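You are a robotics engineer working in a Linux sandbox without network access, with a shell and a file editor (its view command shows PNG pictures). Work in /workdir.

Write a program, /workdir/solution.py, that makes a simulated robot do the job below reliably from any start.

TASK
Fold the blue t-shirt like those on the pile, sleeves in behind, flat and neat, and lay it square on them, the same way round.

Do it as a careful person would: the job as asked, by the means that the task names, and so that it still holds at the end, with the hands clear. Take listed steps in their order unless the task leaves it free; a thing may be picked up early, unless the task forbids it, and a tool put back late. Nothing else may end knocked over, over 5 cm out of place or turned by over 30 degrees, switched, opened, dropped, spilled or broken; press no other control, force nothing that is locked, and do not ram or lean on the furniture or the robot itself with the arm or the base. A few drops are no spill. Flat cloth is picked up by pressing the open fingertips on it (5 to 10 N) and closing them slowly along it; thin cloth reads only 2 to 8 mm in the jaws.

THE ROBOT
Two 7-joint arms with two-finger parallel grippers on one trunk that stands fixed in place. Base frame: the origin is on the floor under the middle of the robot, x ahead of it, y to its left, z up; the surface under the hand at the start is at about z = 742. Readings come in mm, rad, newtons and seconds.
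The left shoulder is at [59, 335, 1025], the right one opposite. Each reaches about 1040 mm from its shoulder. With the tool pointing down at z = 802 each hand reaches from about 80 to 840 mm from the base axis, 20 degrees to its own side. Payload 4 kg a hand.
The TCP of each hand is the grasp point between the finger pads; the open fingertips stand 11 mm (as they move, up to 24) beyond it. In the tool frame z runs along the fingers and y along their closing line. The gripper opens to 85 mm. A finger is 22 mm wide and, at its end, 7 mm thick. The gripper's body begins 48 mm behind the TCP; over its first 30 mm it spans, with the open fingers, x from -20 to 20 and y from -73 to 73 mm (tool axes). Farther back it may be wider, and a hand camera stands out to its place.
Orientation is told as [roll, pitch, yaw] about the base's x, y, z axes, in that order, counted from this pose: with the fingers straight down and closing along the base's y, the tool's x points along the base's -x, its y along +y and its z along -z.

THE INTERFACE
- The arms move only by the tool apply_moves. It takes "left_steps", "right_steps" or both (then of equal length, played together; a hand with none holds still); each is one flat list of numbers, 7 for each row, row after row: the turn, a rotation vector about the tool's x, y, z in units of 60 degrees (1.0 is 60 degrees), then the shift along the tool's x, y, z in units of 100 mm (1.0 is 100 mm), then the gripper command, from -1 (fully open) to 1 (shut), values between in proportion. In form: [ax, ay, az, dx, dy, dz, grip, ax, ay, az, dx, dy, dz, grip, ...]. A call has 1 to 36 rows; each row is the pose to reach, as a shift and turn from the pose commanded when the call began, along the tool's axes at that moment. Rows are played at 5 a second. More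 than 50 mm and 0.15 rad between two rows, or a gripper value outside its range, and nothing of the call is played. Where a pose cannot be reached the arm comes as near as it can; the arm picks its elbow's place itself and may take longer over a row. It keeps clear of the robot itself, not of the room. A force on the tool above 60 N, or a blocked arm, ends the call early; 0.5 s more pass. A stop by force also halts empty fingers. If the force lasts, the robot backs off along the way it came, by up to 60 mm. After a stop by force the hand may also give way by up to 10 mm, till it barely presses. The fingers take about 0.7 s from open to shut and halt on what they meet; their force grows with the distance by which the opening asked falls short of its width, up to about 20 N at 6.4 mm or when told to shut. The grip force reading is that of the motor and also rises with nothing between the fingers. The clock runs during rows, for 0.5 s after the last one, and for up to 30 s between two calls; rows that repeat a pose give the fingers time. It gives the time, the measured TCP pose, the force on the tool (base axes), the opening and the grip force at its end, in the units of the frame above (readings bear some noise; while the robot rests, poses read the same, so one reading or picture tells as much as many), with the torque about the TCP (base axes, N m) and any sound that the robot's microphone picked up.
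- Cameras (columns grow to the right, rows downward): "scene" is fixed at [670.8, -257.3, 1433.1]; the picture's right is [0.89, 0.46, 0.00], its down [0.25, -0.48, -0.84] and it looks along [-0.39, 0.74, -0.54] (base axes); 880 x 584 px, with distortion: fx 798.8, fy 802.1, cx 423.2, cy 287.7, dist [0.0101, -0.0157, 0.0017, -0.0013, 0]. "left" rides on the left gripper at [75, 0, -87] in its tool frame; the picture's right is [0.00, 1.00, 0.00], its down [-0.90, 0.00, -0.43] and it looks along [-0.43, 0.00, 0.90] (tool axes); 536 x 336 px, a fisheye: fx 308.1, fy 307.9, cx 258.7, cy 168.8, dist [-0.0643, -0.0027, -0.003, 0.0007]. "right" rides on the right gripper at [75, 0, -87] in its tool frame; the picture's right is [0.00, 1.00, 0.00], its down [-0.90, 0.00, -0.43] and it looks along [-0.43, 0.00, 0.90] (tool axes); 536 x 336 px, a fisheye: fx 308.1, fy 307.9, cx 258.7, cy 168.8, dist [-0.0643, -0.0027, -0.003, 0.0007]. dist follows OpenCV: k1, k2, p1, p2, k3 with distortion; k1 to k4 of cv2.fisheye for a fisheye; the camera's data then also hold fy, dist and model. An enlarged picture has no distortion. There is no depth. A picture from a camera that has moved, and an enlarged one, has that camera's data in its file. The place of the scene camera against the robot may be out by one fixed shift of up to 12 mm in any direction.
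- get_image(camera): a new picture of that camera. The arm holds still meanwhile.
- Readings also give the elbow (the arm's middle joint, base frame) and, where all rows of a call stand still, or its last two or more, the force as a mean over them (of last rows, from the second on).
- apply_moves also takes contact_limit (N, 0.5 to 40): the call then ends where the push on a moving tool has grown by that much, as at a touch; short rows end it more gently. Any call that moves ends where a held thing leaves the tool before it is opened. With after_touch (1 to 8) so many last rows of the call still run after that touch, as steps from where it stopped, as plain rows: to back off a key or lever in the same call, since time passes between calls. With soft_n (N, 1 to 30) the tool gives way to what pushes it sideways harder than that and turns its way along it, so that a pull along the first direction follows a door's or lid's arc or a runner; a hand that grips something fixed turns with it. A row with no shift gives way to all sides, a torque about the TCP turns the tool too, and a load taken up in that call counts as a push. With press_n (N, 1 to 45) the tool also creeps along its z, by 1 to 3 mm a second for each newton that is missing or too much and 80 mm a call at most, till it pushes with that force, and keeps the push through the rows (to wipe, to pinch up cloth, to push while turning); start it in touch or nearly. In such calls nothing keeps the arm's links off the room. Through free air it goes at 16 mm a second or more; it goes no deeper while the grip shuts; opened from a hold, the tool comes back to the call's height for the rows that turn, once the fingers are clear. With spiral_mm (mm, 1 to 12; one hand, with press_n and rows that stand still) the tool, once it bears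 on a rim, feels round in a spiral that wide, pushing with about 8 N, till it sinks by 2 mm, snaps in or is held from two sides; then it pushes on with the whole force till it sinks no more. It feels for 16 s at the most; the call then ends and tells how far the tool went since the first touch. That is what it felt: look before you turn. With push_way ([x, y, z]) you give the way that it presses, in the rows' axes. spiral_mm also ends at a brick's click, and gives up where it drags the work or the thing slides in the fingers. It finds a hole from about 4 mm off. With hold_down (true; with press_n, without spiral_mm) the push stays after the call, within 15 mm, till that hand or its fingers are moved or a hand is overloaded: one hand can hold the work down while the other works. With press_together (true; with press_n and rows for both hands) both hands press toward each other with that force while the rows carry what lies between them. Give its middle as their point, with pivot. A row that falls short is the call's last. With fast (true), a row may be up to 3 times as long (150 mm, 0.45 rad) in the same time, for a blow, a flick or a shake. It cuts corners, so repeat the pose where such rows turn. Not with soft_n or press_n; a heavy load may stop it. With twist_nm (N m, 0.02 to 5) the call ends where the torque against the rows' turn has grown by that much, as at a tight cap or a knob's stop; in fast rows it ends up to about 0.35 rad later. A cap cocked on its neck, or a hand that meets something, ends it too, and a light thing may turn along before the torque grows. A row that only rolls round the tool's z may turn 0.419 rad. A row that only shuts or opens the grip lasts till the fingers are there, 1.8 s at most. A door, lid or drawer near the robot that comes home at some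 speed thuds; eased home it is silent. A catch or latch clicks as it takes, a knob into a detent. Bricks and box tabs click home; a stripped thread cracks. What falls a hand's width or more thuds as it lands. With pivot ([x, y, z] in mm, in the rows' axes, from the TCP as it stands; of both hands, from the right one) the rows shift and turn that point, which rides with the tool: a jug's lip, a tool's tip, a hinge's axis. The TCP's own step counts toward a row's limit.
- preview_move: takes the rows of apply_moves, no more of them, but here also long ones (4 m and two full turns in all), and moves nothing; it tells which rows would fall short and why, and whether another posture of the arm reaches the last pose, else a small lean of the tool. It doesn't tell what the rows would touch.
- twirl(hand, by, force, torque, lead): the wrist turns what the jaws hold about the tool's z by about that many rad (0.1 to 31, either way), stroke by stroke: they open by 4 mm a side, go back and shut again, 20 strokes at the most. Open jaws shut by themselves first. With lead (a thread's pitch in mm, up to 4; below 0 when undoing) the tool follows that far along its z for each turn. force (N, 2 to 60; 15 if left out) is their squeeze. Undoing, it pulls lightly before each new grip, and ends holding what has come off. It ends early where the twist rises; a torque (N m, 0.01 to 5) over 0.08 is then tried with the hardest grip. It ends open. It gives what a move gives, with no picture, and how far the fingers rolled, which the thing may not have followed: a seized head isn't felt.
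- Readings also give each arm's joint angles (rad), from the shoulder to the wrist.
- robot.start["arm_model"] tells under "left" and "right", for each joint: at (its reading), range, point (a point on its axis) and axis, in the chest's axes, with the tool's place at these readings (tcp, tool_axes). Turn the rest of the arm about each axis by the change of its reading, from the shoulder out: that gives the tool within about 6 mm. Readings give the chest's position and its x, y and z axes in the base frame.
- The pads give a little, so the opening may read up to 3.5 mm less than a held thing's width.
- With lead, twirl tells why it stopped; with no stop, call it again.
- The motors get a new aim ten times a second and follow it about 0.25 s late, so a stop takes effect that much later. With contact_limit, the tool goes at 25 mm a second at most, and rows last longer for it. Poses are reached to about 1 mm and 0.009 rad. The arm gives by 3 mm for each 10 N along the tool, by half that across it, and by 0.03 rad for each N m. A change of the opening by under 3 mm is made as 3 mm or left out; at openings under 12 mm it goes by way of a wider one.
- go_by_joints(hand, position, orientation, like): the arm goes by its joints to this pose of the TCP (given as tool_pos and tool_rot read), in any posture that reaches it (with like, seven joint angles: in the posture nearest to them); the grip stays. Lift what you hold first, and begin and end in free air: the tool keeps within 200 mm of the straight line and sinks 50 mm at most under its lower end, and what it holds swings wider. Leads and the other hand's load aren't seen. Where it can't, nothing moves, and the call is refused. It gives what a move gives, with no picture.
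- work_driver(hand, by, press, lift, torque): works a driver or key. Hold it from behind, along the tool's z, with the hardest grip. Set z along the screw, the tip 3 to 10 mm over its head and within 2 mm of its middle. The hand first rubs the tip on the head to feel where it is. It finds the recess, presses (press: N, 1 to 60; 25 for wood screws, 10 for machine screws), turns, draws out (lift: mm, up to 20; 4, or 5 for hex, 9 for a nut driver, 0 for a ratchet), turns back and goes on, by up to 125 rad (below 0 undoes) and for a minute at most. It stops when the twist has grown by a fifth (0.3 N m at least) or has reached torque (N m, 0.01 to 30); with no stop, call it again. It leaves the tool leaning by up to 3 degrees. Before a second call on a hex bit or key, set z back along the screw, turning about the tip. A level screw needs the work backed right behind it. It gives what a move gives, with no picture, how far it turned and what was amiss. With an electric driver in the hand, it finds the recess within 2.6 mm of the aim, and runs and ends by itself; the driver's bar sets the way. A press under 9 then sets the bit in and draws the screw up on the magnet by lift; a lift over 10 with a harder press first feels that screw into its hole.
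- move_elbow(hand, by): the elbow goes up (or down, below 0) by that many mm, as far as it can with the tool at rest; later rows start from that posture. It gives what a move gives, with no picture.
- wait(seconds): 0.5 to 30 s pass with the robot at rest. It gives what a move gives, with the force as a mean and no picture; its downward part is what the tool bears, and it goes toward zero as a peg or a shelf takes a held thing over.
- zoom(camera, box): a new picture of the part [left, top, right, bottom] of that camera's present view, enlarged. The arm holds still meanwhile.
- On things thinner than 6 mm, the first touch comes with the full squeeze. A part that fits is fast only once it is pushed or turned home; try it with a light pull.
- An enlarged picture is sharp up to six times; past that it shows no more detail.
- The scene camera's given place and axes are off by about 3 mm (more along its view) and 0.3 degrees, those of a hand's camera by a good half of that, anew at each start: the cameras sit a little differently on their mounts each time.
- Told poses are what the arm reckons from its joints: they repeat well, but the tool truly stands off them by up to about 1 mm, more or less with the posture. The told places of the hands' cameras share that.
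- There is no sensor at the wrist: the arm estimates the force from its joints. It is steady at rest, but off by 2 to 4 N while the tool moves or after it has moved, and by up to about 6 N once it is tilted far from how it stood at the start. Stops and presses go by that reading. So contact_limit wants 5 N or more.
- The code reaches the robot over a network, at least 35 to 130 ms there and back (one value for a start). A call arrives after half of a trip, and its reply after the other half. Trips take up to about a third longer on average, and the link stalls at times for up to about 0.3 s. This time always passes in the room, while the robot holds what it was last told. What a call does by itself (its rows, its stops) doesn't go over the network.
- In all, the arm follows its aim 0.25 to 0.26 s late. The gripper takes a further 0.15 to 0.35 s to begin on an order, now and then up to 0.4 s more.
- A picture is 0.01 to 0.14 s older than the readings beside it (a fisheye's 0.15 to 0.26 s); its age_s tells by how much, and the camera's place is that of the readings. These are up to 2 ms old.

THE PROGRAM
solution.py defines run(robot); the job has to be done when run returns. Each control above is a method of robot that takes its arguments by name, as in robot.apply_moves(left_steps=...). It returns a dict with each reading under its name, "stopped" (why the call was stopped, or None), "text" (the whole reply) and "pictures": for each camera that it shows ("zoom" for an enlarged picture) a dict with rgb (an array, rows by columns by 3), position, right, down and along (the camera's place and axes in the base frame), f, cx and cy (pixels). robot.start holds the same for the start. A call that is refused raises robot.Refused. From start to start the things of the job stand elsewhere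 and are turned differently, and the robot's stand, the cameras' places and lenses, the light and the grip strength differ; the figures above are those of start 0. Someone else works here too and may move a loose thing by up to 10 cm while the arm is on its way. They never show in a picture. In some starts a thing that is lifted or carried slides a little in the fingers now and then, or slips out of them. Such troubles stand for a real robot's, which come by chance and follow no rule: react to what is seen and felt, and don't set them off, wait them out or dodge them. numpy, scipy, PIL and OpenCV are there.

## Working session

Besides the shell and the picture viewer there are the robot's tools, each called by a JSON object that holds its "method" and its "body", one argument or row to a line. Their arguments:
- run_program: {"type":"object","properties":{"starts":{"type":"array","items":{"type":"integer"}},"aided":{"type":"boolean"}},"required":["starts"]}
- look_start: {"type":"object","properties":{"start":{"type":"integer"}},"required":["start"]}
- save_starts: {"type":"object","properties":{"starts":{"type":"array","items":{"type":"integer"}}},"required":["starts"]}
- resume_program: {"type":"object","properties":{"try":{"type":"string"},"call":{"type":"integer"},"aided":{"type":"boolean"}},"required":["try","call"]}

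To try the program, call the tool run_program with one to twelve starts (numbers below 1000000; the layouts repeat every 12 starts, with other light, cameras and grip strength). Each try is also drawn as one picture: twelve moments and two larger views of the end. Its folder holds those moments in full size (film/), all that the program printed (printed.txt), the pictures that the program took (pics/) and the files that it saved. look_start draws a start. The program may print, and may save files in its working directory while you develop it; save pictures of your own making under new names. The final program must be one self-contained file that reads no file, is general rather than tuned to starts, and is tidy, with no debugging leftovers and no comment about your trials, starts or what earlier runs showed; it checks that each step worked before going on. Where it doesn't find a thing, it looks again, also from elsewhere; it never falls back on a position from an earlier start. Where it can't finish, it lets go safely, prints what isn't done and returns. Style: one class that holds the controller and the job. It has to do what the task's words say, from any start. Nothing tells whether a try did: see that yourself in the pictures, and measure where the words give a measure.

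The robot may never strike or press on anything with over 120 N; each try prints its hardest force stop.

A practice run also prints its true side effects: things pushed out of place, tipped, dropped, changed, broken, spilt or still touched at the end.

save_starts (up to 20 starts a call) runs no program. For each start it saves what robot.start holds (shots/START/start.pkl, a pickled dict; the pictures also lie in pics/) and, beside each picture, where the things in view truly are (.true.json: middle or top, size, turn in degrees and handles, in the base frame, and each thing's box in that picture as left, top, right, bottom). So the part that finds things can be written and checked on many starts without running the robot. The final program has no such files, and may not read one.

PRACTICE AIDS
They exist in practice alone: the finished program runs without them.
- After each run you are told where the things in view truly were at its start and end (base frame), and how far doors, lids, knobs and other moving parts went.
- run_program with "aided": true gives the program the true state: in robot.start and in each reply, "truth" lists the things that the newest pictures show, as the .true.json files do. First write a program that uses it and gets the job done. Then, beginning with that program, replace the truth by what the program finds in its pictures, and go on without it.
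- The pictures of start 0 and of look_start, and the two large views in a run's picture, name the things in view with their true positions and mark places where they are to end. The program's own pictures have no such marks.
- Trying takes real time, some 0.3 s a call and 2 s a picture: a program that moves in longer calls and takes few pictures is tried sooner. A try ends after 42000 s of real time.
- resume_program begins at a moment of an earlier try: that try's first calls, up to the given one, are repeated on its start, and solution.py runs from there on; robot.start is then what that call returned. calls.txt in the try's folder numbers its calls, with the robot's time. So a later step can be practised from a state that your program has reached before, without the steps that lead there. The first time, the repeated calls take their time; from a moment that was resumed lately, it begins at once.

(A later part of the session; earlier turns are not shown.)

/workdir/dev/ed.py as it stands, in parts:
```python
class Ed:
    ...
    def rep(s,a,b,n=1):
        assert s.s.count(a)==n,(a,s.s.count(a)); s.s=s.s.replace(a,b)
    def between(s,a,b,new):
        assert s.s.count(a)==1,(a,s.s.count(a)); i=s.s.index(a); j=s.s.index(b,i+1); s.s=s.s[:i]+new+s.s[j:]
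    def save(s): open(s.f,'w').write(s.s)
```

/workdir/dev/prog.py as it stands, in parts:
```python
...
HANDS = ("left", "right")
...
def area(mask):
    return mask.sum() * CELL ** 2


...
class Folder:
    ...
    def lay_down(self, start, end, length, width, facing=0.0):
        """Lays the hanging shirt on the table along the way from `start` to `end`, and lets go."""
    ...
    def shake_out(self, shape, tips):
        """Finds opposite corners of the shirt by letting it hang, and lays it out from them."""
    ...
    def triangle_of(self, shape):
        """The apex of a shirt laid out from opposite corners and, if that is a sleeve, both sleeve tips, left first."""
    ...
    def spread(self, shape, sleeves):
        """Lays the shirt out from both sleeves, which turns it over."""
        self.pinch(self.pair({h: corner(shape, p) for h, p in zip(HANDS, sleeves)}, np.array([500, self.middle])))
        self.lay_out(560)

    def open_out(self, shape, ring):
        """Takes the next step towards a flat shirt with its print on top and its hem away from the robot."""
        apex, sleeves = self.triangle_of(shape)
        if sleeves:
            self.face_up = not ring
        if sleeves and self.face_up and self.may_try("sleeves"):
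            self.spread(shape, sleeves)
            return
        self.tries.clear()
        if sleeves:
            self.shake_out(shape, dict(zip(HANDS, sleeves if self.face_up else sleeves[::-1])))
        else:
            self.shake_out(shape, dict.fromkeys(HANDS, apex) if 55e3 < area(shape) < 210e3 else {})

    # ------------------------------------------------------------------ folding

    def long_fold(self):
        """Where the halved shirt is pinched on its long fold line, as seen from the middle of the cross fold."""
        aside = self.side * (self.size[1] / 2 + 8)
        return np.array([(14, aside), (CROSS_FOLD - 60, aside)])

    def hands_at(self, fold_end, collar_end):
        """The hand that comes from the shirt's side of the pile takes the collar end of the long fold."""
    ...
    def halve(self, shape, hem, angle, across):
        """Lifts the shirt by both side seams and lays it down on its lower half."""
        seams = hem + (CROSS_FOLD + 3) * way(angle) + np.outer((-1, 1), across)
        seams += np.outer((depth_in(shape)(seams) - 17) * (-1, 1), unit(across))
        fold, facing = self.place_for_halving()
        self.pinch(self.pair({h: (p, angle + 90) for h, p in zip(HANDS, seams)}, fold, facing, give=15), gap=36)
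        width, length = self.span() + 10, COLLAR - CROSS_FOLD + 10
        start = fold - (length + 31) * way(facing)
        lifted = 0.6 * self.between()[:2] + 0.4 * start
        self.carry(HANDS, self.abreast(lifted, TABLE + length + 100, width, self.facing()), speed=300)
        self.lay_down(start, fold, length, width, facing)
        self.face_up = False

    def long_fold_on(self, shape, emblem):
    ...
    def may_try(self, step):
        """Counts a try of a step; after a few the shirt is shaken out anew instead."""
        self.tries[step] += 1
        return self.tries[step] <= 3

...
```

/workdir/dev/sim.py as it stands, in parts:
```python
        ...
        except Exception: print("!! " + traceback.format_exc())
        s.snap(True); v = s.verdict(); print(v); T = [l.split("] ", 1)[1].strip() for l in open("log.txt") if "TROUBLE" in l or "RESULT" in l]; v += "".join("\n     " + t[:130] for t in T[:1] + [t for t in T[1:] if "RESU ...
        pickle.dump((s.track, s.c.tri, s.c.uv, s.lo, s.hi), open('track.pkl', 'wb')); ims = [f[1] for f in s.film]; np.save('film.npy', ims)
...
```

```bash
cd /workdir; grep -v "  mv \|truth" runs/016_start152/log.txt | cut -c1-150 | sed -n 28,120p; for r in 145 148 149 154 155; do echo == $r; grep -v "  mv \|truth" runs/016_start$r/log.txt | grep "see\|hem\|triangle\|halved\|inspect\|push_pile" | cut -c1-130; done
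```

```text
[3044 t=159.7] see 5 area 175 ring False None
[3044 t=159.7] hem [685, 182] 150.5 [-122, -208] 11.5
[3044 t=159.7] triangle 297.5 551.6 529.9 285.6
[3044 t=159.7] > shake_out mask {'l': [805, 385], 'r': [805, 385]}
[3044 t=159.7] > pinch {'l': [789, 382, 743, 11, 4, 1]} over=170
[3433 t=172.3] > trail left
[3896 t=181.5] see 6 area 108 ring False None
[3896 t=181.5] > pinch {'r': [429, 125, 742, 74, 0, 0]}
[4407 t=194.6] > lay_out 500
[4776 t=201.9] > lay_down [782, 242] [232, 242] 500 620.9
[5113 t=215.5] see 7 area 195 ring False None
[5113 t=215.5] hem [579, 426] -162.9 [68, -221] 8.9
[5114 t=215.5] triangle 427.5 650.3 568.2 506.9
[5114 t=215.5] > shake_out mask {'l': [638, 210], 'r': [638, 210]}
[5114 t=215.5] > pinch {'l': [623, 217, 742, -25, 0, 0]} over=170
[5252 t=223.3] > trail left
[5533 t=232.2] see 8 area 134 ring False None
[5533 t=232.2] > pinch {'r': [495, -19, 742, 80, 0, 0]}
[6034 t=245.6] > lay_out 500
[6344 t=255.9] > lay_down [782, 242] [232, 242] 500 776.3
[6535 t=269.2] see 9 area 199 ring False None
[6535 t=269.2] hem [532, 150] 150.4 [-93, -212] 14.0
[6535 t=269.2] triangle 373.8 765.0 623.5 459.2
[6535 t=269.2] > shake_out mask {'l': [588, 342], 'r': [588, 342]}
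[6535 t=269.2] > pinch {'l': [572, 342, 742, 3, 0, 0]} over=170
[6790 t=280.9] > trail left
[6983 t=289.2] see 10 area 114 ring True None
[6983 t=289.2] > pinch {'r': [426, -14, 742, 58, 0, 0]}
[7246 t=300.6] > lay_out 500
[7369 t=307.1] > lay_down [782, 242] [232, 242] 500 756.2
[7553 t=321.7] see 11 area 217 ring True [[376, 141], -44.3]
[7554 t=321.7] halved 19.3 -305.3 353.9 23.7 216.2 [-243.2, 214.8]
[7554 t=321.7] hem [608, 141] 165.6 [-62, -227] 14.2
[7554 t=321.7] triangle 448.8 782.5 648.8 546.7
[7554 t=321.7] > shake_out mask {'l': [205, -130], 'r': [658, 335]}
[7554 t=321.7] > pinch {'l': [215, -117, 742, -129, 0, 0]} over=170
[7688 t=331.6] > trail left
[7935 t=340.6] see 12 area 110 ring False None
[7935 t=340.6] > pinch {'r': [509, 51, 742, 93, 0, 0]}
[8283 t=353.1] > lay_out 500
[8516 t=363.0] > lay_down [782, 242] [232, 242] 500 695.1
[8690 t=378.8] see 13 area 202 ring False None
[8690 t=378.8] hem [585, 374] -163.7 [68, -223] 14.2
[8690 t=378.8] triangle 425.0 777.5 652.4 510.3
[8690 t=378.8] > spread mask [[210, 662], [635, 168]]
[8690 t=378.8] > pinch {'l': [219, 649, 742, 124, 0, 0], 'r': [619, 170, 744, 15, 8, 2]}
[8933 t=394.7] > lay_out 560
[9035 t=400.3] > lay_down [842, 242] [232, 242] 560 653.4
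== 145
[128 t=50.6] see 1 area 39 ring False None
[148 t=58.0] see 2 area 38 ring False None
[148 t=58.0] hem [520, -360] -155.6 [95, -209] 24.9
[148 t=58.0] triangle 206.2 204.5 264.5 196.1
[1040 t=78.4] see 3 area 86 ring False None
[1627 t=101.6] see 4 area 118 ring True None
[2583 t=138.0] see 5 area 230 ring True [[421, -209], -38.0]
[2583 t=138.0] halved 17.4 -314.3 286.6 21.9 191.3 [-274.1, 191.3]
[2583 t=138.0] hem [618, -194] 162.4 [-68, -220] 14.7
[2583 t=138.0] triangle 452.5 780.1 686.8 520.5
[3114 t=159.2] see 6 area 115 ring False None
[4338 t=193.7] see 7 area 219 ring False None
[4338 t=193.7] hem [620, -175] 163.0 [-69, -219] 14.3
[4338 t=193.7] triangle 455.0 780.1 707.5 511.2
[5440 t=230.5] see 8 area 260 ring False None
[5440 t=230.5] hem [719, -97] 179.5 [-4, -237] 1.8
[6429 t=262.4] see 9 area 181 ring True [[504, 129], 128.7]
[6429 t=262.4] halved 1.5 -166.0 -2.1 0.8 201.6 [-166.2, 168.0]
[6445 t=267.4] > push_pile [90, 420, 15]
[6529 t=289.0] see 10 area 181 ring True [[503, 128], 128.6]
[6529 t=289.0] halved 1.4 -166.3 -1.8 1.0 201.5 [-166.8, 166.8]
[7368 t=330.6] inspect 805.0 [0, -7] [15, 5] [[-1, -3], 2.5]
[7372 t=330.6] > push_pile [270, 410, -15]
[7560 t=352.6] inspect 805.0 [1, 8] [22, 18] [[3, 9], 4.1]
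[8235 t=390.4] see 13 area 33 ring True None
== 148
[127 t=49.7] see 1 area 39 ring False None
[127 t=49.7] hem [568, -140] 149.7 [-116, -198] 24.4
[127 t=49.7] triangle 200.0 219.3 257.7 196.0
[832 t=69.1] see 2 area 116 ring False None
[1508 t=94.3] see 3 area 110 ring False None
[2305 t=122.6] see 4 area 219 ring False None
[2306 t=122.6] hem [762, 192] -170.4 [46, -231] 14.2
[2306 t=122.6] triangle 483.8 757.6 719.0 537.1
[2967 t=155.6] see 5 area 262 ring False None
[2967 t=155.6] hem [831, 125] 179.3 [6, -237] 1.3
[3607 t=181.4] see 6 area 173 ring True [[531, 230], 152.1]
[3607 t=181.4] halved 1.5 -162.3 1.1 -1.3 199.3 [-162.1, 167.4]
[3619 t=184.8] > push_pile [90, 290, 30]
[3733 t=208.0] see 7 area 173 ring True [[532, 230], 152.3]
[3733 t=208.0] halved 1.5 -162.3 1.4 -1.4 200.5 [-161.9, 167.6]
[5230 t=252.3] inspect 802.0 [-4, -12] [12, 10] [[-8, 4], 1.7]
[5235 t=252.3] > push_pile [270, 290, -27]
[5464 t=275.2] inspect 805.0 [3, -21] [17, -2] [[-3, -7], 2.3]
[6321 t=309.7] see 10 area 49 ring True None
== 149
[142 t=55.7] see 1 area 39 ring False None
[142 t=55.7] hem [704, 512] 103.6 [-222, -59] 21.4
[142 t=55.7] > push_pile [270, 270, 12]
[235 t=84.0] see 2 area 40 ring False None
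[235 t=84.0] hem [631, 631] -151.8 [109, -203] 24.8
[235 t=84.0] triangle 216.2 193.3 259.9 216.7
[972 t=100.9] see 3 area 114 ring True None
[1521 t=122.2] see 4 area 109 ring False None
[2030 t=143.8] see 5 area 125 ring False None
[2826 t=176.4] see 6 area 188 ring False None
[2826 t=176.4] hem [632, 413] 156.8 [-84, -212] 17.2
[2826 t=176.4] triangle 398.8 745.2 574.5 517.4
[3578 t=197.1] see 7 area 104 ring False None
[4414 t=224.9] see 8 area 223 ring False None
[4414 t=224.9] hem [665, 560] -165.3 [68, -221] 13.5
[4414 t=224.9] triangle 460.0 770.0 718.9 508.8
[5405 t=261.9] see 9 area 271 ring False None
[5405 t=261.9] hem [754, 461] 177.1 [-6, -240] 1.6
[6069 t=293.2] see 10 area 179 ring True [[466, 330], 160.4]
[6069 t=293.2] halved 1.3 -162.7 4.1 -0.8 205.0 [-162.6, 176.8]
[7161 t=340.2] inspect 805.0 [-2, -10] [6, 8] [[-13, 2], 0.6]
[7164 t=340.2] > push_pile [90, 270, -6]
[7283 t=356.0] > push_pile [0, 30, -3]
[7365 t=374.5] inspect 802.0 [5, -20] [18, -4] [[-4, -10], 0.3]
[7933 t=408.4] see 13 area 41 ring True None
== 154
[129 t=50.2] see 1 area 42 ring True None
[129 t=50.2] hem [726, 116] 144.9 [-133, -186] 24.7
[129 t=50.2] triangle 178.8 216.2 212.4 206.0
[862 t=71.7] see 2 area 98 ring True None
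[1444 t=92.1] see 3 area 108 ring False None
[2440 t=129.3] see 4 area 235 ring False None
[2440 t=129.3] hem [769, 427] -165.4 [71, -225] 13.8
[2440 t=129.3] triangle 467.5 762.8 698.6 522.6
[3254 t=161.8] see 5 area 253 ring False None
[3254 t=161.8] hem [849, 297] 179.1 [0, -238] 1.7
[4409 t=191.9] see 6 area 184 ring True [[560, 219], 162.9]
[4410 t=191.9] halved 0.8 -168.9 1.2 -2.2 202.0 [-165.7, 164.2]
[4423 t=195.2] > push_pile [180, 140, 12]
[4492 t=215.5] see 7 area 184 ring True [[560, 220], 162.9]
[4492 t=215.5] halved 0.9 -168.8 1.5 -2.2 200.4 [-165.9, 167.2]
[6054 t=262.2] inspect 799.0 [-10, -7] [11, 6] [[-10, -4], 3.0]
[6058 t=262.2] > push_pile [0, 150, -9]
[6236 t=280.3] inspect 802.0 [1, 4] [16, 17] [[-4, 7], 3.9]
[6987 t=322.6] see 10 area 35 ring True None
== 155
[132 t=49.9] see 1 area 36 ring False None
[132 t=49.9] hem [609, 656] -151.5 [109, -203] 25.0
[132 t=49.9] > push_pile [270, 280, 6]
[237 t=79.7] see 2 area 38 ring False None
[237 t=79.7] hem [607, 654] -152.5 [107, -204] 25.0
[237 t=79.7] triangle 212.5 190.6 263.5 209.9
[1044 t=97.8] see 3 area 111 ring False None
[1747 t=122.5] see 4 area 112 ring False None
[2655 t=162.4] see 5 area 179 ring True None
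[2655 t=162.4] hem [589, 638] -145.6 [115, -198] 15.1
[2655 t=162.4] triangle 407.5 732.5 597.9 503.1
[3211 t=183.3] see 6 area 98 ring True None
[4341 t=220.4] see 7 area 221 ring False None
[4341 t=220.4] hem [660, 560] -163.4 [68, -222] 14.4
[4341 t=220.4] triangle 443.8 802.7 718.0 499.2
[5438 t=263.6] see 8 area 255 ring False None
[5438 t=263.6] hem [747, 479] 176.9 [-6, -237] 2.2
[6080 t=295.4] see 9 area 175 ring True [[480, 335], 159.3]
[6080 t=295.4] halved 2.0 -171.5 12.0 0.2 198.1 [-170.9, 165.9]
[7202 t=341.0] inspect 802.0 [-7, -11] [6, 8] [[-9, -1], 1.5]
[7205 t=341.0] > push_pile [90, 270, -3]
[7351 t=361.5] inspect 805.0 [6, -21] [19, -6] [[3, -14], 0.3]
[7952 t=397.9] see 12 area 34 ring True None
```

```bash
cd /workdir; N=14 LO=1 python3 dev/tt.py 016_start152 015_start136; cat dev/tt.py
```

```text
"""tt.py RUN... : the top_NN.png of remote runs, one row each -> v/s.png"""
import sys,glob,cv2,numpy as np,os
n=int(os.environ.get('N',8)); W=1600//n; H=W*320//400; rows=[]
for d in sys.argv[1:]:
    fs=sorted(glob.glob(f'/workdir/runs/{d}/top_*.png') or glob.glob(f'/workdir/runs/{d}/*/top_*.png'))[int(os.environ.get('LO',1)):][:int(os.environ.get('M',99))]
    ims=[cv2.resize(cv2.imread(f),(W,H),interpolation=cv2.INTER_AREA) for f in fs]
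    for im,f in zip(ims,fs): cv2.putText(im,d.split('start')[1]+':'+f[-6:-4],(2,H-4),0,.45,(0,0,0))
    while ims and len(ims)%n: ims.append(ims[0]*0)
    rows+=[np.hstack(ims[i:i+n]) for i in range(0,len(ims),n)]
cv2.imwrite('/workdir/v/s.png',np.vstack(rows))
```

```bash
cd /workdir; N=7 LO=0 python3 dev/tt.py 016_start152 015_start136
```

```text
(no output)
```

View /workdir/v/s.png

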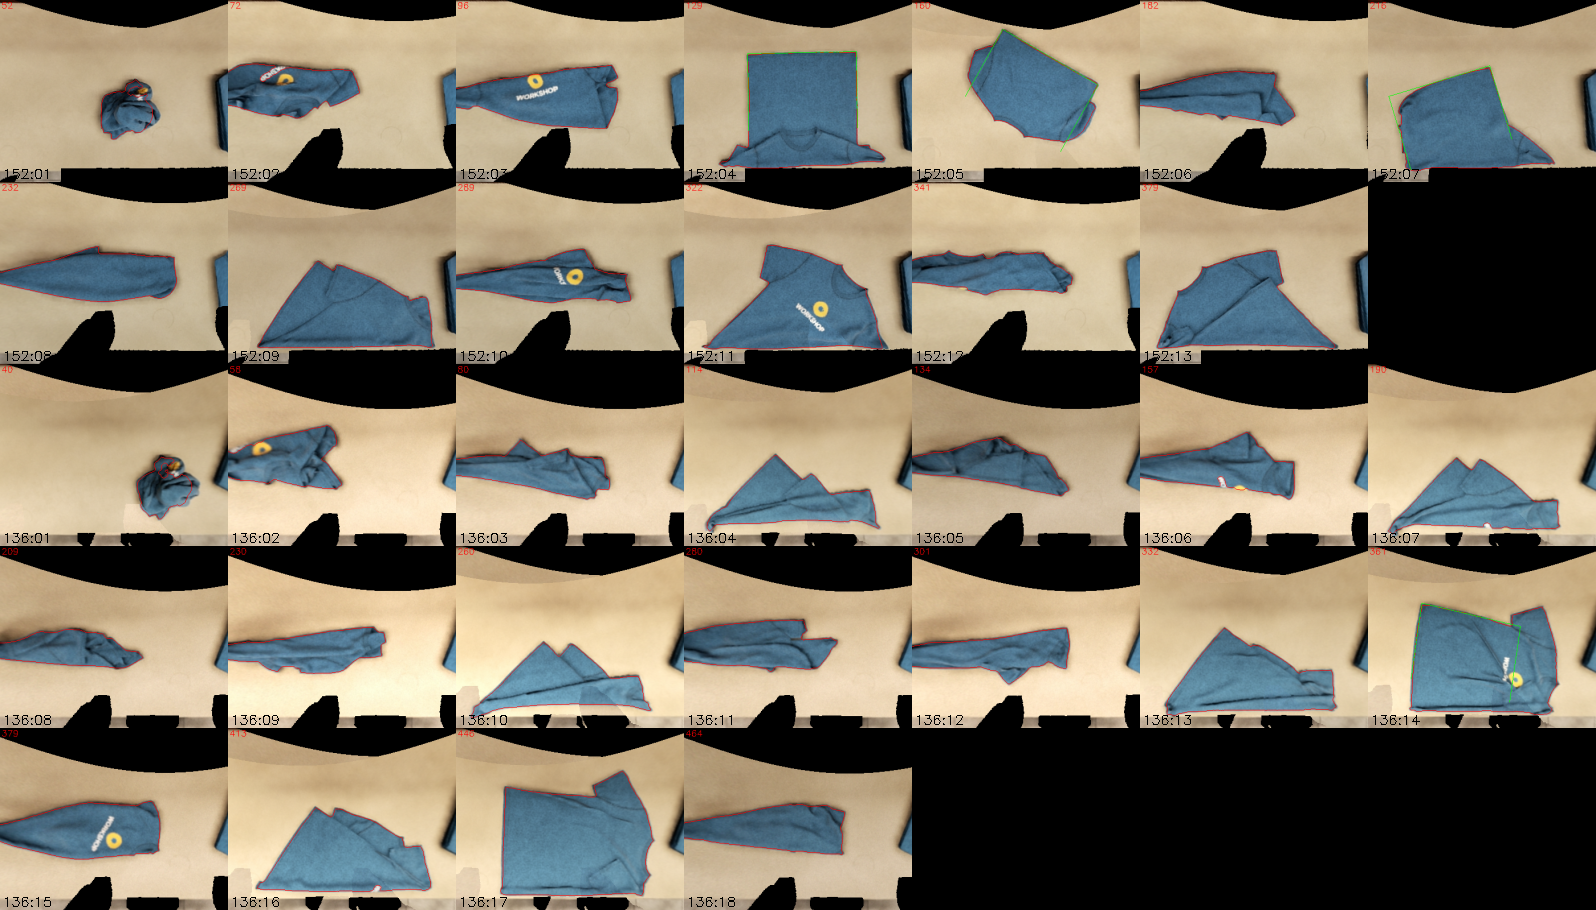

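```bash
cd /workdir; grep -n "flat" dev/sim.py | cut -c1-420; cat dev/ed.py
```

```text
19:    def __init__(s, n, slip=0., move=0., pics=1, limit=400., dense=0, flat=0, **kw):
31:        if flat:
32:            a = (flat - 1) * np.pi + rng.normal(0, .08); U = c.uv.copy(); over = U[:, 1] > 507; U[over, 1] = 1014 - U[over, 1]; y = {1: -100, 9: -100, 7: 50, 4: 110, 10: 300, 6: 240, 2: 340, 8: 240}.get(n % 12, 500)
33:            c.X[:, :2] = Rot.from_rotvec([0, 0, a]).apply(np.c_[U[:, 1] - 253, -U[:, 0], U[:, 0] * 0])[:, :2] + [x0 + 310, y]; c.X[:, 2] = 2 + over * 6 * (1 if flat == 2 else -.3) + (flat == 1) * 4
77:                i = np.flatnonzero(m)[:60]
class Ed:
    def __init__(s,f='/workdir/dev/core.py'): s.f=f; s.s=open(f).read()
    def rep(s,a,b,n=1):
        assert s.s.count(a)==n,(a,s.s.count(a)); s.s=s.s.replace(a,b)
    def between(s,a,b,new):
        assert s.s.count(a)==1,(a,s.s.count(a)); i=s.s.index(a); j=s.s.index(b,i+1); s.s=s.s[:i]+new+s.s[j:]
    def save(s): open(s.f,'w').write(s.s)
```

```bash
cd /workdir; python3 - <<'E'
import sys; sys.path.insert(0,'dev')
from ed import Ed
e=Ed('/workdir/dev/sim.py')
e.rep("a = (flat - 1) * np.pi + rng.normal(0, .08); U = c.uv.copy();", "mirror = flat == 3; flat = min(flat, 2); a = (flat - 1) * np.pi + rng.normal(0, .08); U = c.uv * [-1 if mirror else 1, 1];")
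e.rep("for l in open(\"log.txt\") if", "for l in (open(\"log.txt\") if os.path.exists(\"log.txt\") else []) if")
e.save()
e=Ed()
e.between('        apex, sleeves = self.triangle_of(shape)\n','    # ------------------------------------------------------------------ folding','''        apex, sleeves = self.triangle_of(shape)
        halved = self.tries["cross fold"] > 0
        if sleeves or halved:
            self.face_up = not ring if sleeves else ring
        if sleeves and self.face_up and self.may_try("sleeves"):
            self.spread(shape, sleeves)
            return
        self.tries.clear()
        if sleeves:
            self.shake_out(shape, dict(zip(HANDS, sleeves if self.face_up else sleeves[::-1])))
        elif halved or not 55e3 < area(shape) < 210e3:
            self.shake_out(shape, {})
        else:
            self.shake_out(shape, dict.fromkeys(HANDS, apex))

''')
e.rep('''        self.lay_down(start, fold, length, width, facing)
        self.face_up = False
''','''        self.lay_down(start, fold, length, width, facing)
''')
e.save()
E
export LAST_STEP=700; time ./loc "8 2 6 10" flat=3 limit=700; for n in 8 2 6 10; do echo == $n; grep "see\|triangle\|> shake\|> spread\|> halve" sim/$n/log.txt | cut -c1-110; done
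```

```text
RESULT 2 OK t=192 awake=73 over(near,far,right,left)=[-5, -10, 13, -8] neck=[152, -19] up=1.00 top=70 pile=0/0 maxF=23 KB=7000
     RESULT 2 OK t=192 awake=73 over(near,far,right,left)=[-5, -10, 13, -8] neck=[152, -19] up=1.00 top=70 pile=0/0 maxF=23 KB=7000
     final RESULT 2 OK t=192 awake=73 over(near,far,right,left)=[-5, -10, 13, -8] neck=[152, -19] up=1.00 top=70 pile=0/0 maxF=23 KB=70 wall=25 warn: []  
RESULT 8 bad t=196 awake=76 over(near,far,right,left)=[-2, -18, 10, -3] neck=[118, -11] up=1.00 top=76 pile=0/0 maxF=25 KB=7000
     RESULT 8 bad t=196 awake=76 over(near,far,right,left)=[-2, -18, 10, -3] neck=[118, -11] up=1.00 top=76 pile=0/0 maxF=25 KB=7000
     final RESULT 8 bad t=196 awake=76 over(near,far,right,left)=[-2, -18, 10, -3] neck=[118, -11] up=1.00 top=76 pile=0/0 maxF=25 KB=7 wall=26 warn: []  
RESULT 10 bad t=218 awake=74 over(near,far,right,left)=[5, -9, 26, 6] neck=[146, -4] up=1.00 top=70 pile=12/6 maxF=23 KB=7000
     RESULT 10 bad t=205 awake=72 over(near,far,right,left)=[-1, -17, 11, -8] neck=[146, -19] up=1.00 top=70 pile=135/12 maxF=23 KB=700
     final RESULT 10 bad t=205 awake=72 over(near,far,right,left)=[-1, -17, 11, -8] neck=[146, -19] up=1.00 top=70 pile=135/12 maxF=23  wall=24 warn: []  
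RESULT 6 bad t=700 awake=326 over(near,far,right,left)=[1, -24, -25, 10] neck=[140, -20] up=0.99 top=85 pile=58/6 maxF=25 KB=4000
     RESULT 6 bad t=698 awake=326 over(near,far,right,left)=[1, -24, -25, 10] neck=[140, -20] up=0.99 top=85 pile=58/6 maxF=25 KB=4000
     final RESULT 6 bad t=698 awake=326 over(near,far,right,left)=[1, -24, -25, 10] neck=[140, -20] up=0.99 top=85 pile=58/6 maxF=25 KB wall=95 warn: []  
== 8
[2 t=36.1] see 1 area 251 ring False None
[2 t=36.1] > halve mask [743, 226] 176.4 [-13, -231]
[5 t=58.3] see 2 area 170 ring False None
[5 t=58.3] triangle 321.2 550.5 528.9 323.4
[5 t=58.3] > shake_out mask {}
[9 t=75.0] see 3 area 145 ring False None
[13 t=105.5] see 4 area 214 ring False None
[13 t=105.5] triangle 452.5 695.6 631.8 514.1
[13 t=105.5] > spread mask [[215, 592], [682, 168]]
[17 t=133.6] see 5 area 243 ring False None
[17 t=133.6] > halve mask [713, 321] -175.5 [18, -230]
[19 t=156.7] see 6 area 165 ring True [[545, 263], 149.7]
== 2
[2 t=35.9] see 1 area 249 ring False None
[2 t=35.9] > halve mask [741, 346] -177.8 [8, -230]
[5 t=57.9] see 2 area 167 ring False None
[5 t=57.9] triangle 360.0 540.8 570.4 317.9
[5 t=57.9] > shake_out mask {}
[8 t=74.1] see 3 area 137 ring False None
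[12 t=103.4] see 4 area 204 ring False None
[12 t=103.4] triangle 436.2 767.5 660.4 512.5
[12 t=103.4] > spread mask [[222, 728], [662, 235]]
[15 t=130.4] see 5 area 261 ring False None
[15 t=130.4] > halve mask [739, 344] 178.2 [-7, -228]
[18 t=152.3] see 6 area 165 ring True [[541, 265], 149.3]
== 6
[2 t=35.0] see 1 area 254 ring False None
[2 t=35.0] > halve mask [887, 223] 177.3 [-10, -230]
[5 t=56.9] see 2 area 166 ring False None
[5 t=56.9] triangle 301.2 545.1 526.6 317.5
[5 t=56.9] > shake_out mask {}
[7 t=72.8] see 3 area 114 ring False None
[13 t=100.2] see 4 area 202 ring False None
[13 t=100.2] triangle 427.5 753.1 654.0 505.8
[13 t=100.2] > spread mask [[395, 645], [808, 138]]
[16 t=127.6] see 5 area 256 ring False None
[16 t=127.6] > halve mask [878, 261] -180.0 [-2, -230]
[19 t=149.6] see 6 area 165 ring True [[566, 223], 161.1]
[19 t=149.6] triangle 316.2 556.3 555.0 318.1
[19 t=149.6] > shake_out mask {}
[21 t=165.9] see 7 area 135 ring False None
[24 t=192.1] see 8 area 213 ring False None
[24 t=192.1] triangle 446.2 777.7 677.9 516.8
[24 t=192.1] > spread mask [[820, 360], [365, -142]]
[27 t=219.5] see 9 area 256 ring False None
[28 t=219.5] > halve mask [877, 239] 179.4 [-2, -230]
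[30 t=241.4] see 10 area 170 ring True [[573, 218], 161.9]
[31 t=241.4] triangle 330.0 578.7 585.7 319.0
[31 t=241.4] > shake_out mask {}
[33 t=257.9] see 11 area 120 ring True None
[37 t=284.9] see 12 area 209 ring False None
[37 t=284.9] triangle 460.0 752.6 684.6 519.2
[37 t=284.9] > spread mask [[820, 352], [355, -150]]
[40 t=310.4] see 13 area 268 ring False None
[40 t=310.4] > halve mask [890, 234] 180.0 [4, -230]
[43 t=332.3] see 14 area 167 ring True [[566, 224], 158.7]
[43 t=332.3] triangle 327.5 522.8 559.5 298.9
[43 t=332.3] > shake_out mask {}
[46 t=348.2] see 15 area 133 ring True None
[49 t=373.7] see 16 area 127 ring True None
[50 t=373.7] triangle 317.5 737.6 543.8 435.4
[50 t=373.7] > shake_out mask {'l': [698, 172], 'r': [698, 172]}
[52 t=388.3] see 17 area 123 ring False None
[56 t=415.9] see 18 area 201 ring False None
[56 t=415.9] triangle 418.8 750.1 636.7 500.8
[56 t=415.9] > spread mask [[800, 348], [388, -138]]
[60 t=441.5] see 19 area 247 ring False None
[60 t=441.5] > halve mask [893, 210] -179.1 [9, -220]
[62 t=463.4] see 20 area 159 ring True [[577, 235], 159.1]
[63 t=463.4] triangle 340.0 453.3 525.1 321.4
[63 t=463.4] > shake_out mask {}
[65 t=480.4] see 21 area 118 ring True None
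[69 t=507.7] see 22 area 188 ring False None
[69 t=507.7] triangle 420.0 750.0 604.6 524.5
[69 t=507.7] > shake_out mask {'l': [778, 182], 'r': [778, 182]}
[72 t=522.2] see 23 area 129 ring False None
[75 t=550.6] see 24 area 221 ring True [[567, 341], 42.7]
[75 t=550.6] triangle 463.8 778.2 680.6 536.0
[75 t=550.6] > shake_out mask {'l': [830, 142], 'r': [350, 625]}
[78 t=565.3] see 25 area 125 ring True None
[81 t=594.3] see 26 area 227 ring False None
[81 t=594.3] triangle 470.0 765.4 720.4 512.1
[81 t=594.3] > spread mask [[345, 620], [828, 85]]
[85 t=622.2] see 27 area 245 ring False None
[85 t=622.2] > halve mask [870, 241] -180.0 [2, -230]
[88 t=644.1] see 28 area 164 ring True [[567, 224], 159.5]
[88 t=659.3] see 29 area 164 ring True [[567, 224], 159.5]
== 10
[2 t=34.9] see 1 area 251 ring False None
[2 t=34.9] > halve mask [893, 279] 175.5 [-18, -232]
[5 t=56.6] see 2 area 175 ring False None
[5 t=56.6] triangle 332.5 552.7 570.4 323.4
[5 t=56.6] > shake_out mask {}
[7 t=72.0] see 3 area 111 ring False None
[11 t=99.7] see 4 area 228 ring False None
[11 t=99.7] triangle 443.8 772.8 689.9 512.1
[11 t=99.7] > spread mask [[408, 715], [840, 178]]
[14 t=127.6] see 5 area 259 ring False None
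[14 t=127.6] > halve mask [883, 319] 180.0 [-5, -230]
[17 t=149.5] see 6 area 169 ring True [[564, 230], 160.7]
[17 t=165.7] see 7 area 170 ring True [[564, 230], 160.7]
real	2m0.889s
user	2m48.826s
sys	0m1.962s
```

```bash
cd /workdir; for n in 6 8; do grep "halved\|inspect\|TROUBLE\|plan" sim/$n/log.txt | cut -c1-140; done; python3 - <<'E'
import cv2,numpy as np
ims=[cv2.imread(f'/workdir/sim/6/top_{i:02d}.png') for i in (5,6,9,10,13,14,19,20)]
cv2.imwrite('/workdir/v/s.png',np.vstack([np.hstack(ims[:4]),np.hstack(ims[4:])]))
E
```

```text
[2 t=30.7] plan 325.0 1062.5 -710.0 795.0 243.0 None
[2 t=35.0] plan 325.0 1062.5 -710.0 795.0 243.0 [[705, 170], -20]
[16 t=127.6] plan 325.0 1062.5 -710.0 795.0 243.0 [[705, 170], -20]
[19 t=149.6] halved 1.1 -140.9 2.1 -0.6 186.7 [-138.5, 185.1]
[28 t=219.5] plan 325.0 1062.5 -710.0 795.0 243.0 [[705, 170], -20]
[30 t=241.4] halved 1.3 -140.0 3.8 -0.4 196.3 [-138.1, 194.7]
[40 t=310.4] plan 325.0 1062.5 -710.0 795.0 243.0 [[705, 170], -20]
[43 t=332.3] halved 0.9 -141.1 0.2 0.6 187.8 [-142.6, 183.9]
[60 t=441.5] plan 325.0 1062.5 -710.0 795.0 243.0 [[705, 170], -20]
[62 t=463.4] halved 1.9 -138.8 5.4 0.6 193.5 [-136.8, 190.3]
[75 t=550.6] halved 18.1 -300.5 -288.1 -25.7 197.7 [-167.6, 139.2]
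[85 t=622.2] plan 325.0 1062.5 -710.0 795.0 243.0 [[705, 170], -20]
[88 t=644.1] halved 0.9 -142.5 2.7 0.4 188.2 [-142.4, 182.3]
[88 t=659.3] halved 0.9 -142.3 2.6 0.4 188.3 [-142.3, 182.4]
[95 t=698.3] inspect 802.0 [-3, 5] [-2, 0] [[-27, -16], -0.7]
[95 t=698.3] plan 325.0 1062.5 -710.0 795.0 243.0 None
[2 t=31.7] plan 177.5 927.5 -652.5 857.5 241.5 None
[2 t=36.1] plan 177.5 927.5 -652.5 857.5 241.5 [[678, 188], -30]
[17 t=133.6] plan 177.5 927.5 -652.5 857.5 241.5 [[678, 188], -30]
[19 t=156.7] halved 1.8 -155.8 1.4 -0.1 184.2 [-153.9, 157.4]
[25 t=195.9] inspect 805.0 [-3, -11] [-3, -1] [[-20, -14], -1.1]
[26 t=195.9] plan 177.5 927.5 -652.5 857.5 241.5 None
```

View /workdir/v/s.png

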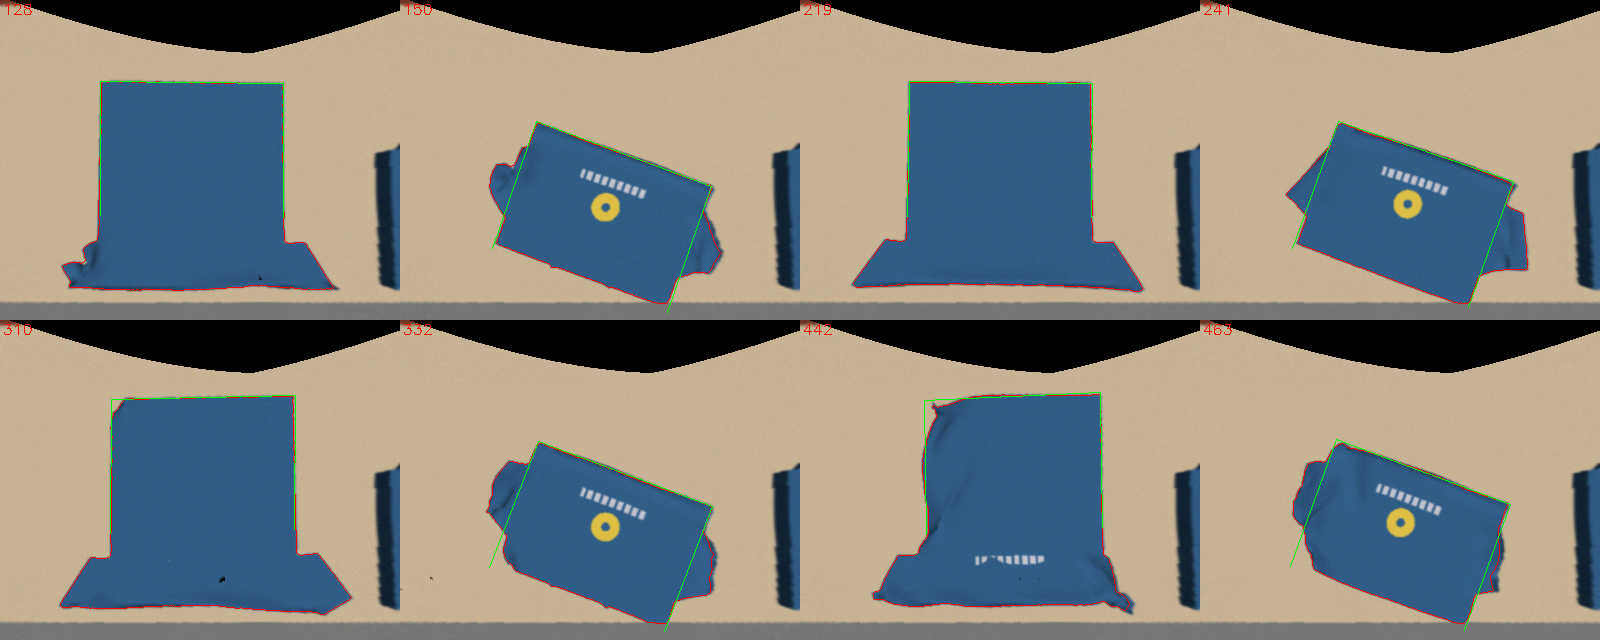

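```bash
cd /workdir; export LAST_STEP=800; time ./loc "9 11 1 4" limit=800 | cut -c1-150; for n in 9 11; do echo == $n; grep "see\|triangle\|> shake\|> spread\|> halve\|TROUBLE\|halved\|plan\|hem" sim/$n/log.txt | cut -c1-110 | head -90; done
```

```text
RESULT 11 bad t=576 awake=170 over(near,far,right,left)=[1, -18, 21, -9] neck=[140, -4] up=1.00 top=80 pile=12/2 maxF=22 KB=2000
     TROUBLE in spread the cloth is out of reach
     RESULT 11 bad t=563 awake=167 over(near,far,right,left)=[0, -21, 9, -7] neck=[142, -10] up=1.00 top=84 pile=275/6 maxF=22 KB=2000
     final RESULT 11 bad t=563 awake=167 over(near,far,right,left)=[0, -21, 9, -7] neck=[142, -10] up=1.00 top=84 pile=275/6 maxF=22 KB wall=46 warn: 
RESULT 9 bad t=800 awake=433 over(near,far,right,left)=[-90, -9, -376, 846] neck=[83, 420] up=1.00 top=163 pile=0/0 maxF=30 KB=4000 wall=95 warn: []  
RESULT 1 bad t=712 awake=345 over(near,far,right,left)=[22, -11, -3, 25] neck=[140, 20] up=0.99 top=73 pile=10/3 maxF=25 KB=4000
     RESULT 1 bad t=696 awake=340 over(near,far,right,left)=[1, -23, -30, 16] neck=[141, -19] up=0.98 top=74 pile=426/16 maxF=25 KB=400
     final RESULT 1 bad t=696 awake=340 over(near,far,right,left)=[1, -23, -30, 16] neck=[141, -19] up=0.98 top=74 pile=426/16 maxF=25  wall=83 warn: 
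RESULT 4 bad t=651 awake=314 over(near,far,right,left)=[27, 9, 54, 35] neck=[109, 17] up=1.00 top=73 pile=15/7 maxF=25 KB=7000
     RESULT 4 bad t=637 awake=310 over(near,far,right,left)=[1, -25, 10, -9] neck=[110, -28] up=1.00 top=73 pile=284/30 maxF=25 KB=7000
     final RESULT 4 bad t=637 awake=310 over(near,far,right,left)=[1, -25, 10, -9] neck=[110, -28] up=1.00 top=73 pile=284/30 maxF=25 K wall=73 warn: 
== 9
[2 t=29.7] plan 277.5 1025.0 -1155.0 342.5 -97.5 None
[2 t=33.7] see 1 area 48 ring False None
[2 t=37.7] see 2 area 47 ring False None
[2 t=37.7] hem [708, -306] -153.5 [103, -205] 24.8
[2 t=37.7] triangle 197.5 235.5 245.2 220.1
[2 t=37.7] > shake_out mask {}
[4 t=54.5] see 3 area 86 ring False None
[7 t=72.5] see 4 area 123 ring False None
[10 t=100.8] see 5 area 204 ring True [[503, -191], -39.4]
[11 t=100.8] halved 18.1 -274.2 290.7 24.1 196.0 [-231.4, 195.8]
[11 t=100.8] hem [710, -162] 166.3 [-54, -221] 14.6
[11 t=100.8] triangle 431.2 772.5 711.1 476.3
[11 t=100.8] > shake_out mask {'l': [328, -500], 'r': [762, 62]}
[12 t=116.2] see 6 area 98 ring False None
[15 t=142.9] see 7 area 218 ring False None
[15 t=142.9] hem [712, -182] 164.4 [-67, -221] 14.2
[15 t=142.9] triangle 461.2 772.5 690.2 527.5
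[15 t=142.9] > spread mask [[778, 45], [312, -465]]
[18 t=169.9] see 8 area 233 ring False None
[18 t=169.9] hem [812, -87] -174.3 [18, -223] 12.1
[18 t=169.9] triangle 491.2 703.3 646.2 563.1
[18 t=169.9] > spread mask [[318, 248], [825, -152]]
[20 t=197.3] see 9 area 249 ring False None
[20 t=197.3] hem [711, 61] -138.8 [151, -173] 16.3
[20 t=197.3] triangle 487.5 679.3 654.8 535.5
[20 t=197.3] > spread mask [[318, 210], [830, -198]]
[23 t=225.0] see 10 area 239 ring False None
[23 t=225.0] hem [821, -112] 179.3 [0, -228] 10.7
[23 t=225.0] triangle 495.0 677.5 633.3 569.9
[23 t=225.0] > shake_out mask {'l': [328, 242], 'r': [822, -152]}
[25 t=241.4] see 11 area 108 ring True None
[27 t=266.2] see 12 area 163 ring False None
[27 t=266.2] hem [587, 94] -129.8 [171, -146] 18.6
[27 t=266.2] triangle 330.0 675.0 572.2 389.8
[27 t=266.2] > shake_out mask {'l': [650, 25], 'r': [650, 25]}
[30 t=281.6] see 13 area 114 ring False None
[32 t=308.2] see 14 area 216 ring False None
[32 t=308.2] hem [711, -167] 165.8 [-61, -223] 14.9
[32 t=308.2] triangle 452.5 735.2 699.9 491.0
[32 t=308.2] > spread mask [[768, 68], [308, -460]]
[35 t=334.2] see 15 area 231 ring False None
[35 t=334.2] hem [816, -79] -175.3 [24, -224] 11.4
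[35 t=334.2] triangle 498.8 702.5 659.2 568.2
[35 t=334.2] > spread mask [[335, 248], [832, -185]]
[38 t=361.7] see 16 area 248 ring False None
[38 t=361.7] hem [718, 41] -146.6 [135, -187] 15.6
[38 t=361.7] triangle 467.5 722.9 623.5 556.8
[38 t=361.7] > spread mask [[320, 220], [820, -152]]
[40 t=389.1] see 17 area 242 ring False None
[40 t=389.1] hem [820, -59] -171.7 [34, -225] 12.1
[40 t=389.1] triangle 521.2 632.5 709.4 543.6
[40 t=389.1] > shake_out mask {}
[42 t=406.4] see 18 area 122 ring False None
[45 t=432.9] see 19 area 191 ring False None
[45 t=432.9] hem [631, -248] 147.1 [-128, -195] 16.6
[45 t=432.9] triangle 376.2 718.0 541.0 498.7
[45 t=432.9] > shake_out mask {'l': [710, -105], 'r': [710, -105]}
[47 t=448.2] see 20 area 103 ring False None
[50 t=477.3] see 21 area 160 ring True [[408, -198], -44.8]
[50 t=477.3] halved 17.0 -204.0 283.3 26.9 193.6 [-163.0, 184.8]
[50 t=477.3] hem [558, -255] 151.2 [-114, -203] 15.1
[50 t=477.3] triangle 326.2 680.1 487.3 456.3
[50 t=477.3] > shake_out mask {'l': [645, -58], 'r': [645, -58]}
[53 t=493.4] see 22 area 88 ring False None
[56 t=521.1] see 23 area 194 ring False None
[56 t=521.1] hem [657, -208] 158.7 [-83, -213] 15.4
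[56 t=521.1] triangle 392.5 685.0 595.2 458.8
[56 t=521.1] > shake_out mask {'l': [712, 10], 'r': [712, 10]}
[58 t=537.1] see 24 area 113 ring False None
[61 t=561.5] see 25 area 199 ring True [[522, -198], -40.8]
[61 t=561.5] halved 19.5 -312.2 337.8 21.8 199.7 [-258.5, 167.8]
[61 t=561.5] hem [663, -283] 143.9 [-130, -192] 16.1
[61 t=561.5] triangle 395.0 705.0 585.9 480.5
[61 t=561.5] > shake_out mask {'l': [728, -180], 'r': [728, -180]}
[63 t=577.9] see 26 area 101 ring True [[544, -404], -132.7]
[66 t=602.5] see 27 area 174 ring False None
[66 t=602.5] hem [617, -224] 141.5 [-136, -185] 17.4
[66 t=602.5] triangle 342.5 665.2 513.0 443.1
[66 t=602.5] > shake_out mask {'l': [662, -145], 'r': [662, -145]}
[69 t=617.9] see 28 area 95 ring False None
[71 t=641.8] see 29 area 185 ring True None
[71 t=641.8] hem [608, -294] 140.4 [-141, -185] 15.0
[71 t=641.8] triangle 375.0 742.5 550.0 506.0
[71 t=641.8] > shake_out mask {'l': [712, -62], 'r': [712, -62]}
[74 t=657.2] see 30 area 104 ring False None
[77 t=682.9] see 31 area 179 ring False None
[77 t=682.9] hem [638, -238] 156.6 [-92, -211] 16.1
[77 t=682.9] triangle 390.0 700.2 548.2 500.3
[77 t=682.9] > shake_out mask {'l': [702, -62], 'r': [702, -62]}
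[80 t=698.4] see 32 area 94 ring False None
== 11
[2 t=30.4] plan 232.5 982.5 -252.5 1252.5 749.8 None
[2 t=41.2] see 1 area 47 ring True None
[2 t=41.2] hem [645, 651] -139.9 [149, -177] 25.3
[2 t=59.1] see 2 area 47 ring True None
[3 t=59.1] hem [643, 652] -138.4 [154, -172] 25.2
[3 t=59.1] triangle 278.8 171.8 316.2 266.0
[3 t=59.1] > shake_out mask {}
[5 t=74.4] see 3 area 101 ring False None
[7 t=90.8] see 4 area 113 ring False None
[10 t=117.9] see 5 area 222 ring False None
[11 t=117.9] hem [675, 576] -165.0 [68, -219] 14.0
[11 t=117.9] triangle 458.8 752.5 679.7 524.6
[11 t=117.9] > spread mask [[285, 858], [740, 352]]
[11 t=117.9] TROUBLE in spread the cloth is out of reach
[11 t=131.4] see 6 area 222 ring False None
[11 t=131.4] hem [675, 576] -165.0 [68, -220] 14.1
[11 t=131.4] triangle 460.0 752.6 679.7 526.8
[11 t=131.4] > spread mask [[285, 858], [740, 352]]
[11 t=131.4] TROUBLE in spread the cloth is out of reach
[11 t=144.9] see 7 area 222 ring False None
[11 t=144.9] hem [675, 584] -164.8 [69, -226] 14.3
[11 t=144.9] triangle 458.8 752.5 679.7 524.6
[11 t=144.9] > spread mask [[285, 858], [740, 352]]
[11 t=144.9] TROUBLE in spread the cloth is out of reach
[11 t=158.4] see 8 area 222 ring False None
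[12 t=158.4] hem [674, 584] -164.7 [68, -226] 14.3
[12 t=158.4] triangle 458.8 752.5 679.7 524.6
[12 t=158.4] > shake_out mask {'l': [285, 858], 'r': [740, 352]}
[14 t=174.7] see 9 area 98 ring False None
[17 t=207.5] see 10 area 217 ring False None
[17 t=207.5] hem [663, 587] -164.5 [70, -227] 14.4
[17 t=207.5] triangle 448.8 757.5 687.4 505.6
[17 t=207.5] > spread mask [[278, 872], [730, 355]]
[17 t=207.5] TROUBLE in spread the cloth is out of reach
[17 t=221.0] see 11 area 217 ring False None
[17 t=221.0] hem [664, 586] -164.8 [70, -227] 14.4
[17 t=221.0] triangle 448.8 757.5 687.4 505.6
[17 t=221.0] > spread mask [[278, 872], [730, 355]]
[17 t=221.0] TROUBLE in spread the cloth is out of reach
[18 t=234.5] see 12 area 217 ring False None
[18 t=234.5] hem [663, 587] -164.4 [70, -227] 14.5
[18 t=234.5] triangle 448.8 757.5 687.4 505.6
[18 t=234.5] > spread mask [[278, 872], [730, 355]]
[18 t=234.5] TROUBLE in spread the cloth is out of reach
[18 t=248.0] see 13 area 217 ring False None
[18 t=248.0] hem [664, 581] -164.1 [69, -219] 14.2
[18 t=248.0] triangle 448.8 757.5 687.4 505.6
[18 t=248.0] > shake_out mask {'l': [278, 872], 'r': [730, 355]}
[20 t=264.3] see 14 area 97 ring False None
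[23 t=295.7] see 15 area 220 ring False None
[23 t=295.7] hem [674, 582] -162.6 [72, -220] 14.1
[23 t=295.7] triangle 467.5 740.1 679.3 531.1
[23 t=295.7] > spread mask [[282, 850], [745, 352]]
[23 t=295.7] TROUBLE in spread the cloth is out of reach
[23 t=309.2] see 16 area 220 ring False None
[23 t=309.2] hem [673, 582] -162.9 [73, -222] 14.0
[23 t=309.2] triangle 467.5 740.1 679.3 531.1
[23 t=309.2] > spread mask [[282, 850], [745, 352]]
[23 t=309.2] TROUBLE in spread the cloth is out of reach
[24 t=322.7] see 17 area 220 ring False None
[24 t=322.7] hem [674, 582] -163.2 [72, -221] 13.9
[24 t=322.7] triangle 467.5 740.1 679.3 531.1
[24 t=322.7] > spread mask [[282, 850], [745, 352]]
[24 t=322.7] TROUBLE in spread the cloth is out of reach
[24 t=336.2] see 18 area 220 ring False None
[24 t=336.2] hem [674, 581] -163.0 [72, -222] 14.1
[24 t=336.2] triangle 468.8 742.6 679.3 534.5
[24 t=336.2] > shake_out mask {'l': [282, 850], 'r': [745, 352]}
[26 t=352.4] see 19 area 95 ring False None
[29 t=383.7] see 20 area 223 ring False None
[29 t=383.7] hem [661, 589] -160.7 [81, -217] 14.2
[29 t=383.7] triangle 475.0 735.0 673.5 540.3
[29 t=383.7] > spread mask [[265, 845], [740, 368]]
[29 t=383.7] TROUBLE in spread the cloth is out of reach
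[30 t=397.2] see 21 area 223 ring False None
[30 t=397.2] hem [660, 590] -161.3 [81, -219] 14.1
[30 t=397.2] triangle 475.0 735.0 673.5 540.3
[30 t=397.2] > spread mask [[265, 845], [740, 368]]
[30 t=397.2] TROUBLE in spread the cloth is out of reach
[30 t=410.7] see 22 area 223 ring False None
[30 t=410.7] hem [661, 588] -160.8 [81, -216] 14.1
[30 t=410.7] triangle 473.8 737.5 673.5 539.3
[30 t=410.7] > spread mask [[265, 845], [740, 368]]
[30 t=410.7] TROUBLE in spread the cloth is out of reach
[30 t=424.2] see 23 area 223 ring False None
[30 t=424.2] hem [661, 590] -160.9 [81, -218] 14.0
[30 t=424.2] triangle 473.8 737.5 673.5 539.3
[30 t=424.2] > shake_out mask {'l': [265, 845], 'r': [740, 368]}
[32 t=440.5] see 24 area 131 ring False None
[35 t=472.1] see 25 area 203 ring False None
real	2m47.750s
user	4m53.319s
sys	0m2.451s
```

```bash
cd /workdir; grep -h -A1 "> spread" runs/015_*/log.txt runs/016_*/log.txt | grep pinch | cut -c1-130; python3 - <<'E'
import cv2,numpy as np
ims=[cv2.imread(f'/workdir/sim/9/top_{i:02d}.png') for i in (7,8,9,10,12,19,21,23,25,27,29,31)]
cv2.imwrite('/workdir/v/s.png',np.vstack([np.hstack(ims[i:i+4]) for i in (0,4,8)]))
E
```

```text
[5477 t=248.1] > pinch {'l': [702, 651, 743, 16, 4, 1], 'r': [267, 121, 742, 56, 0, 0]}
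[8081 t=333.3] > pinch {'l': [729, 638, 744, -2, 8, 0], 'r': [284, 151, 742, 56, 0, 0]}
[9342 t=331.6] > pinch {'l': [659, 235, 742, -1, 0, 0], 'r': [338, -235, 742, 70, 0, 0]}
[11182 t=412.7] > pinch {'l': [672, 221, 742, 6, 0, 0], 'r': [347, -262, 742, 55, 0, 0]}
[2122 t=129.3] > pinch {'l': [362, 625, 742, 128, 0, 0], 'r': [812, 100, 748, 10, 32, 6]}
[7174 t=278.6] > pinch {'l': [682, 199, 742, -4, 0, 0], 'r': [266, -314, 745, 34, -13, -9]}
[3919 t=186.0] > pinch {'l': [323, 246, 743, -58, -2, 3], 'r': [750, -278, 742, -37, 0, 0]}
[4338 t=193.7] > pinch {'l': [658, 43, 742, 25, 0, 0], 'r': [220, -474, 746, -96, 2, 20]}
[2306 t=122.6] > pinch {'l': [333, 486, 742, -36, 0, 0], 'r': [785, -32, 746, -16, 19, -6]}
[4414 t=224.9] > pinch {'l': [255, 867, 742, 99, 0, 0], 'r': [700, 340, 750, 32, 37, 23]}
[8690 t=378.8] > pinch {'l': [219, 649, 742, 124, 0, 0], 'r': [619, 170, 744, 15, 8, 2]}
[2440 t=129.3] > pinch {'l': [353, 691, 742, 120, 0, 0], 'r': [810, 204, 750, 10, 47, 9]}
[4341 t=220.4] > pinch {'l': [259, 872, 742, 103, 0, 0], 'r': [694, 339, 749, 37, 32, 24]}
```

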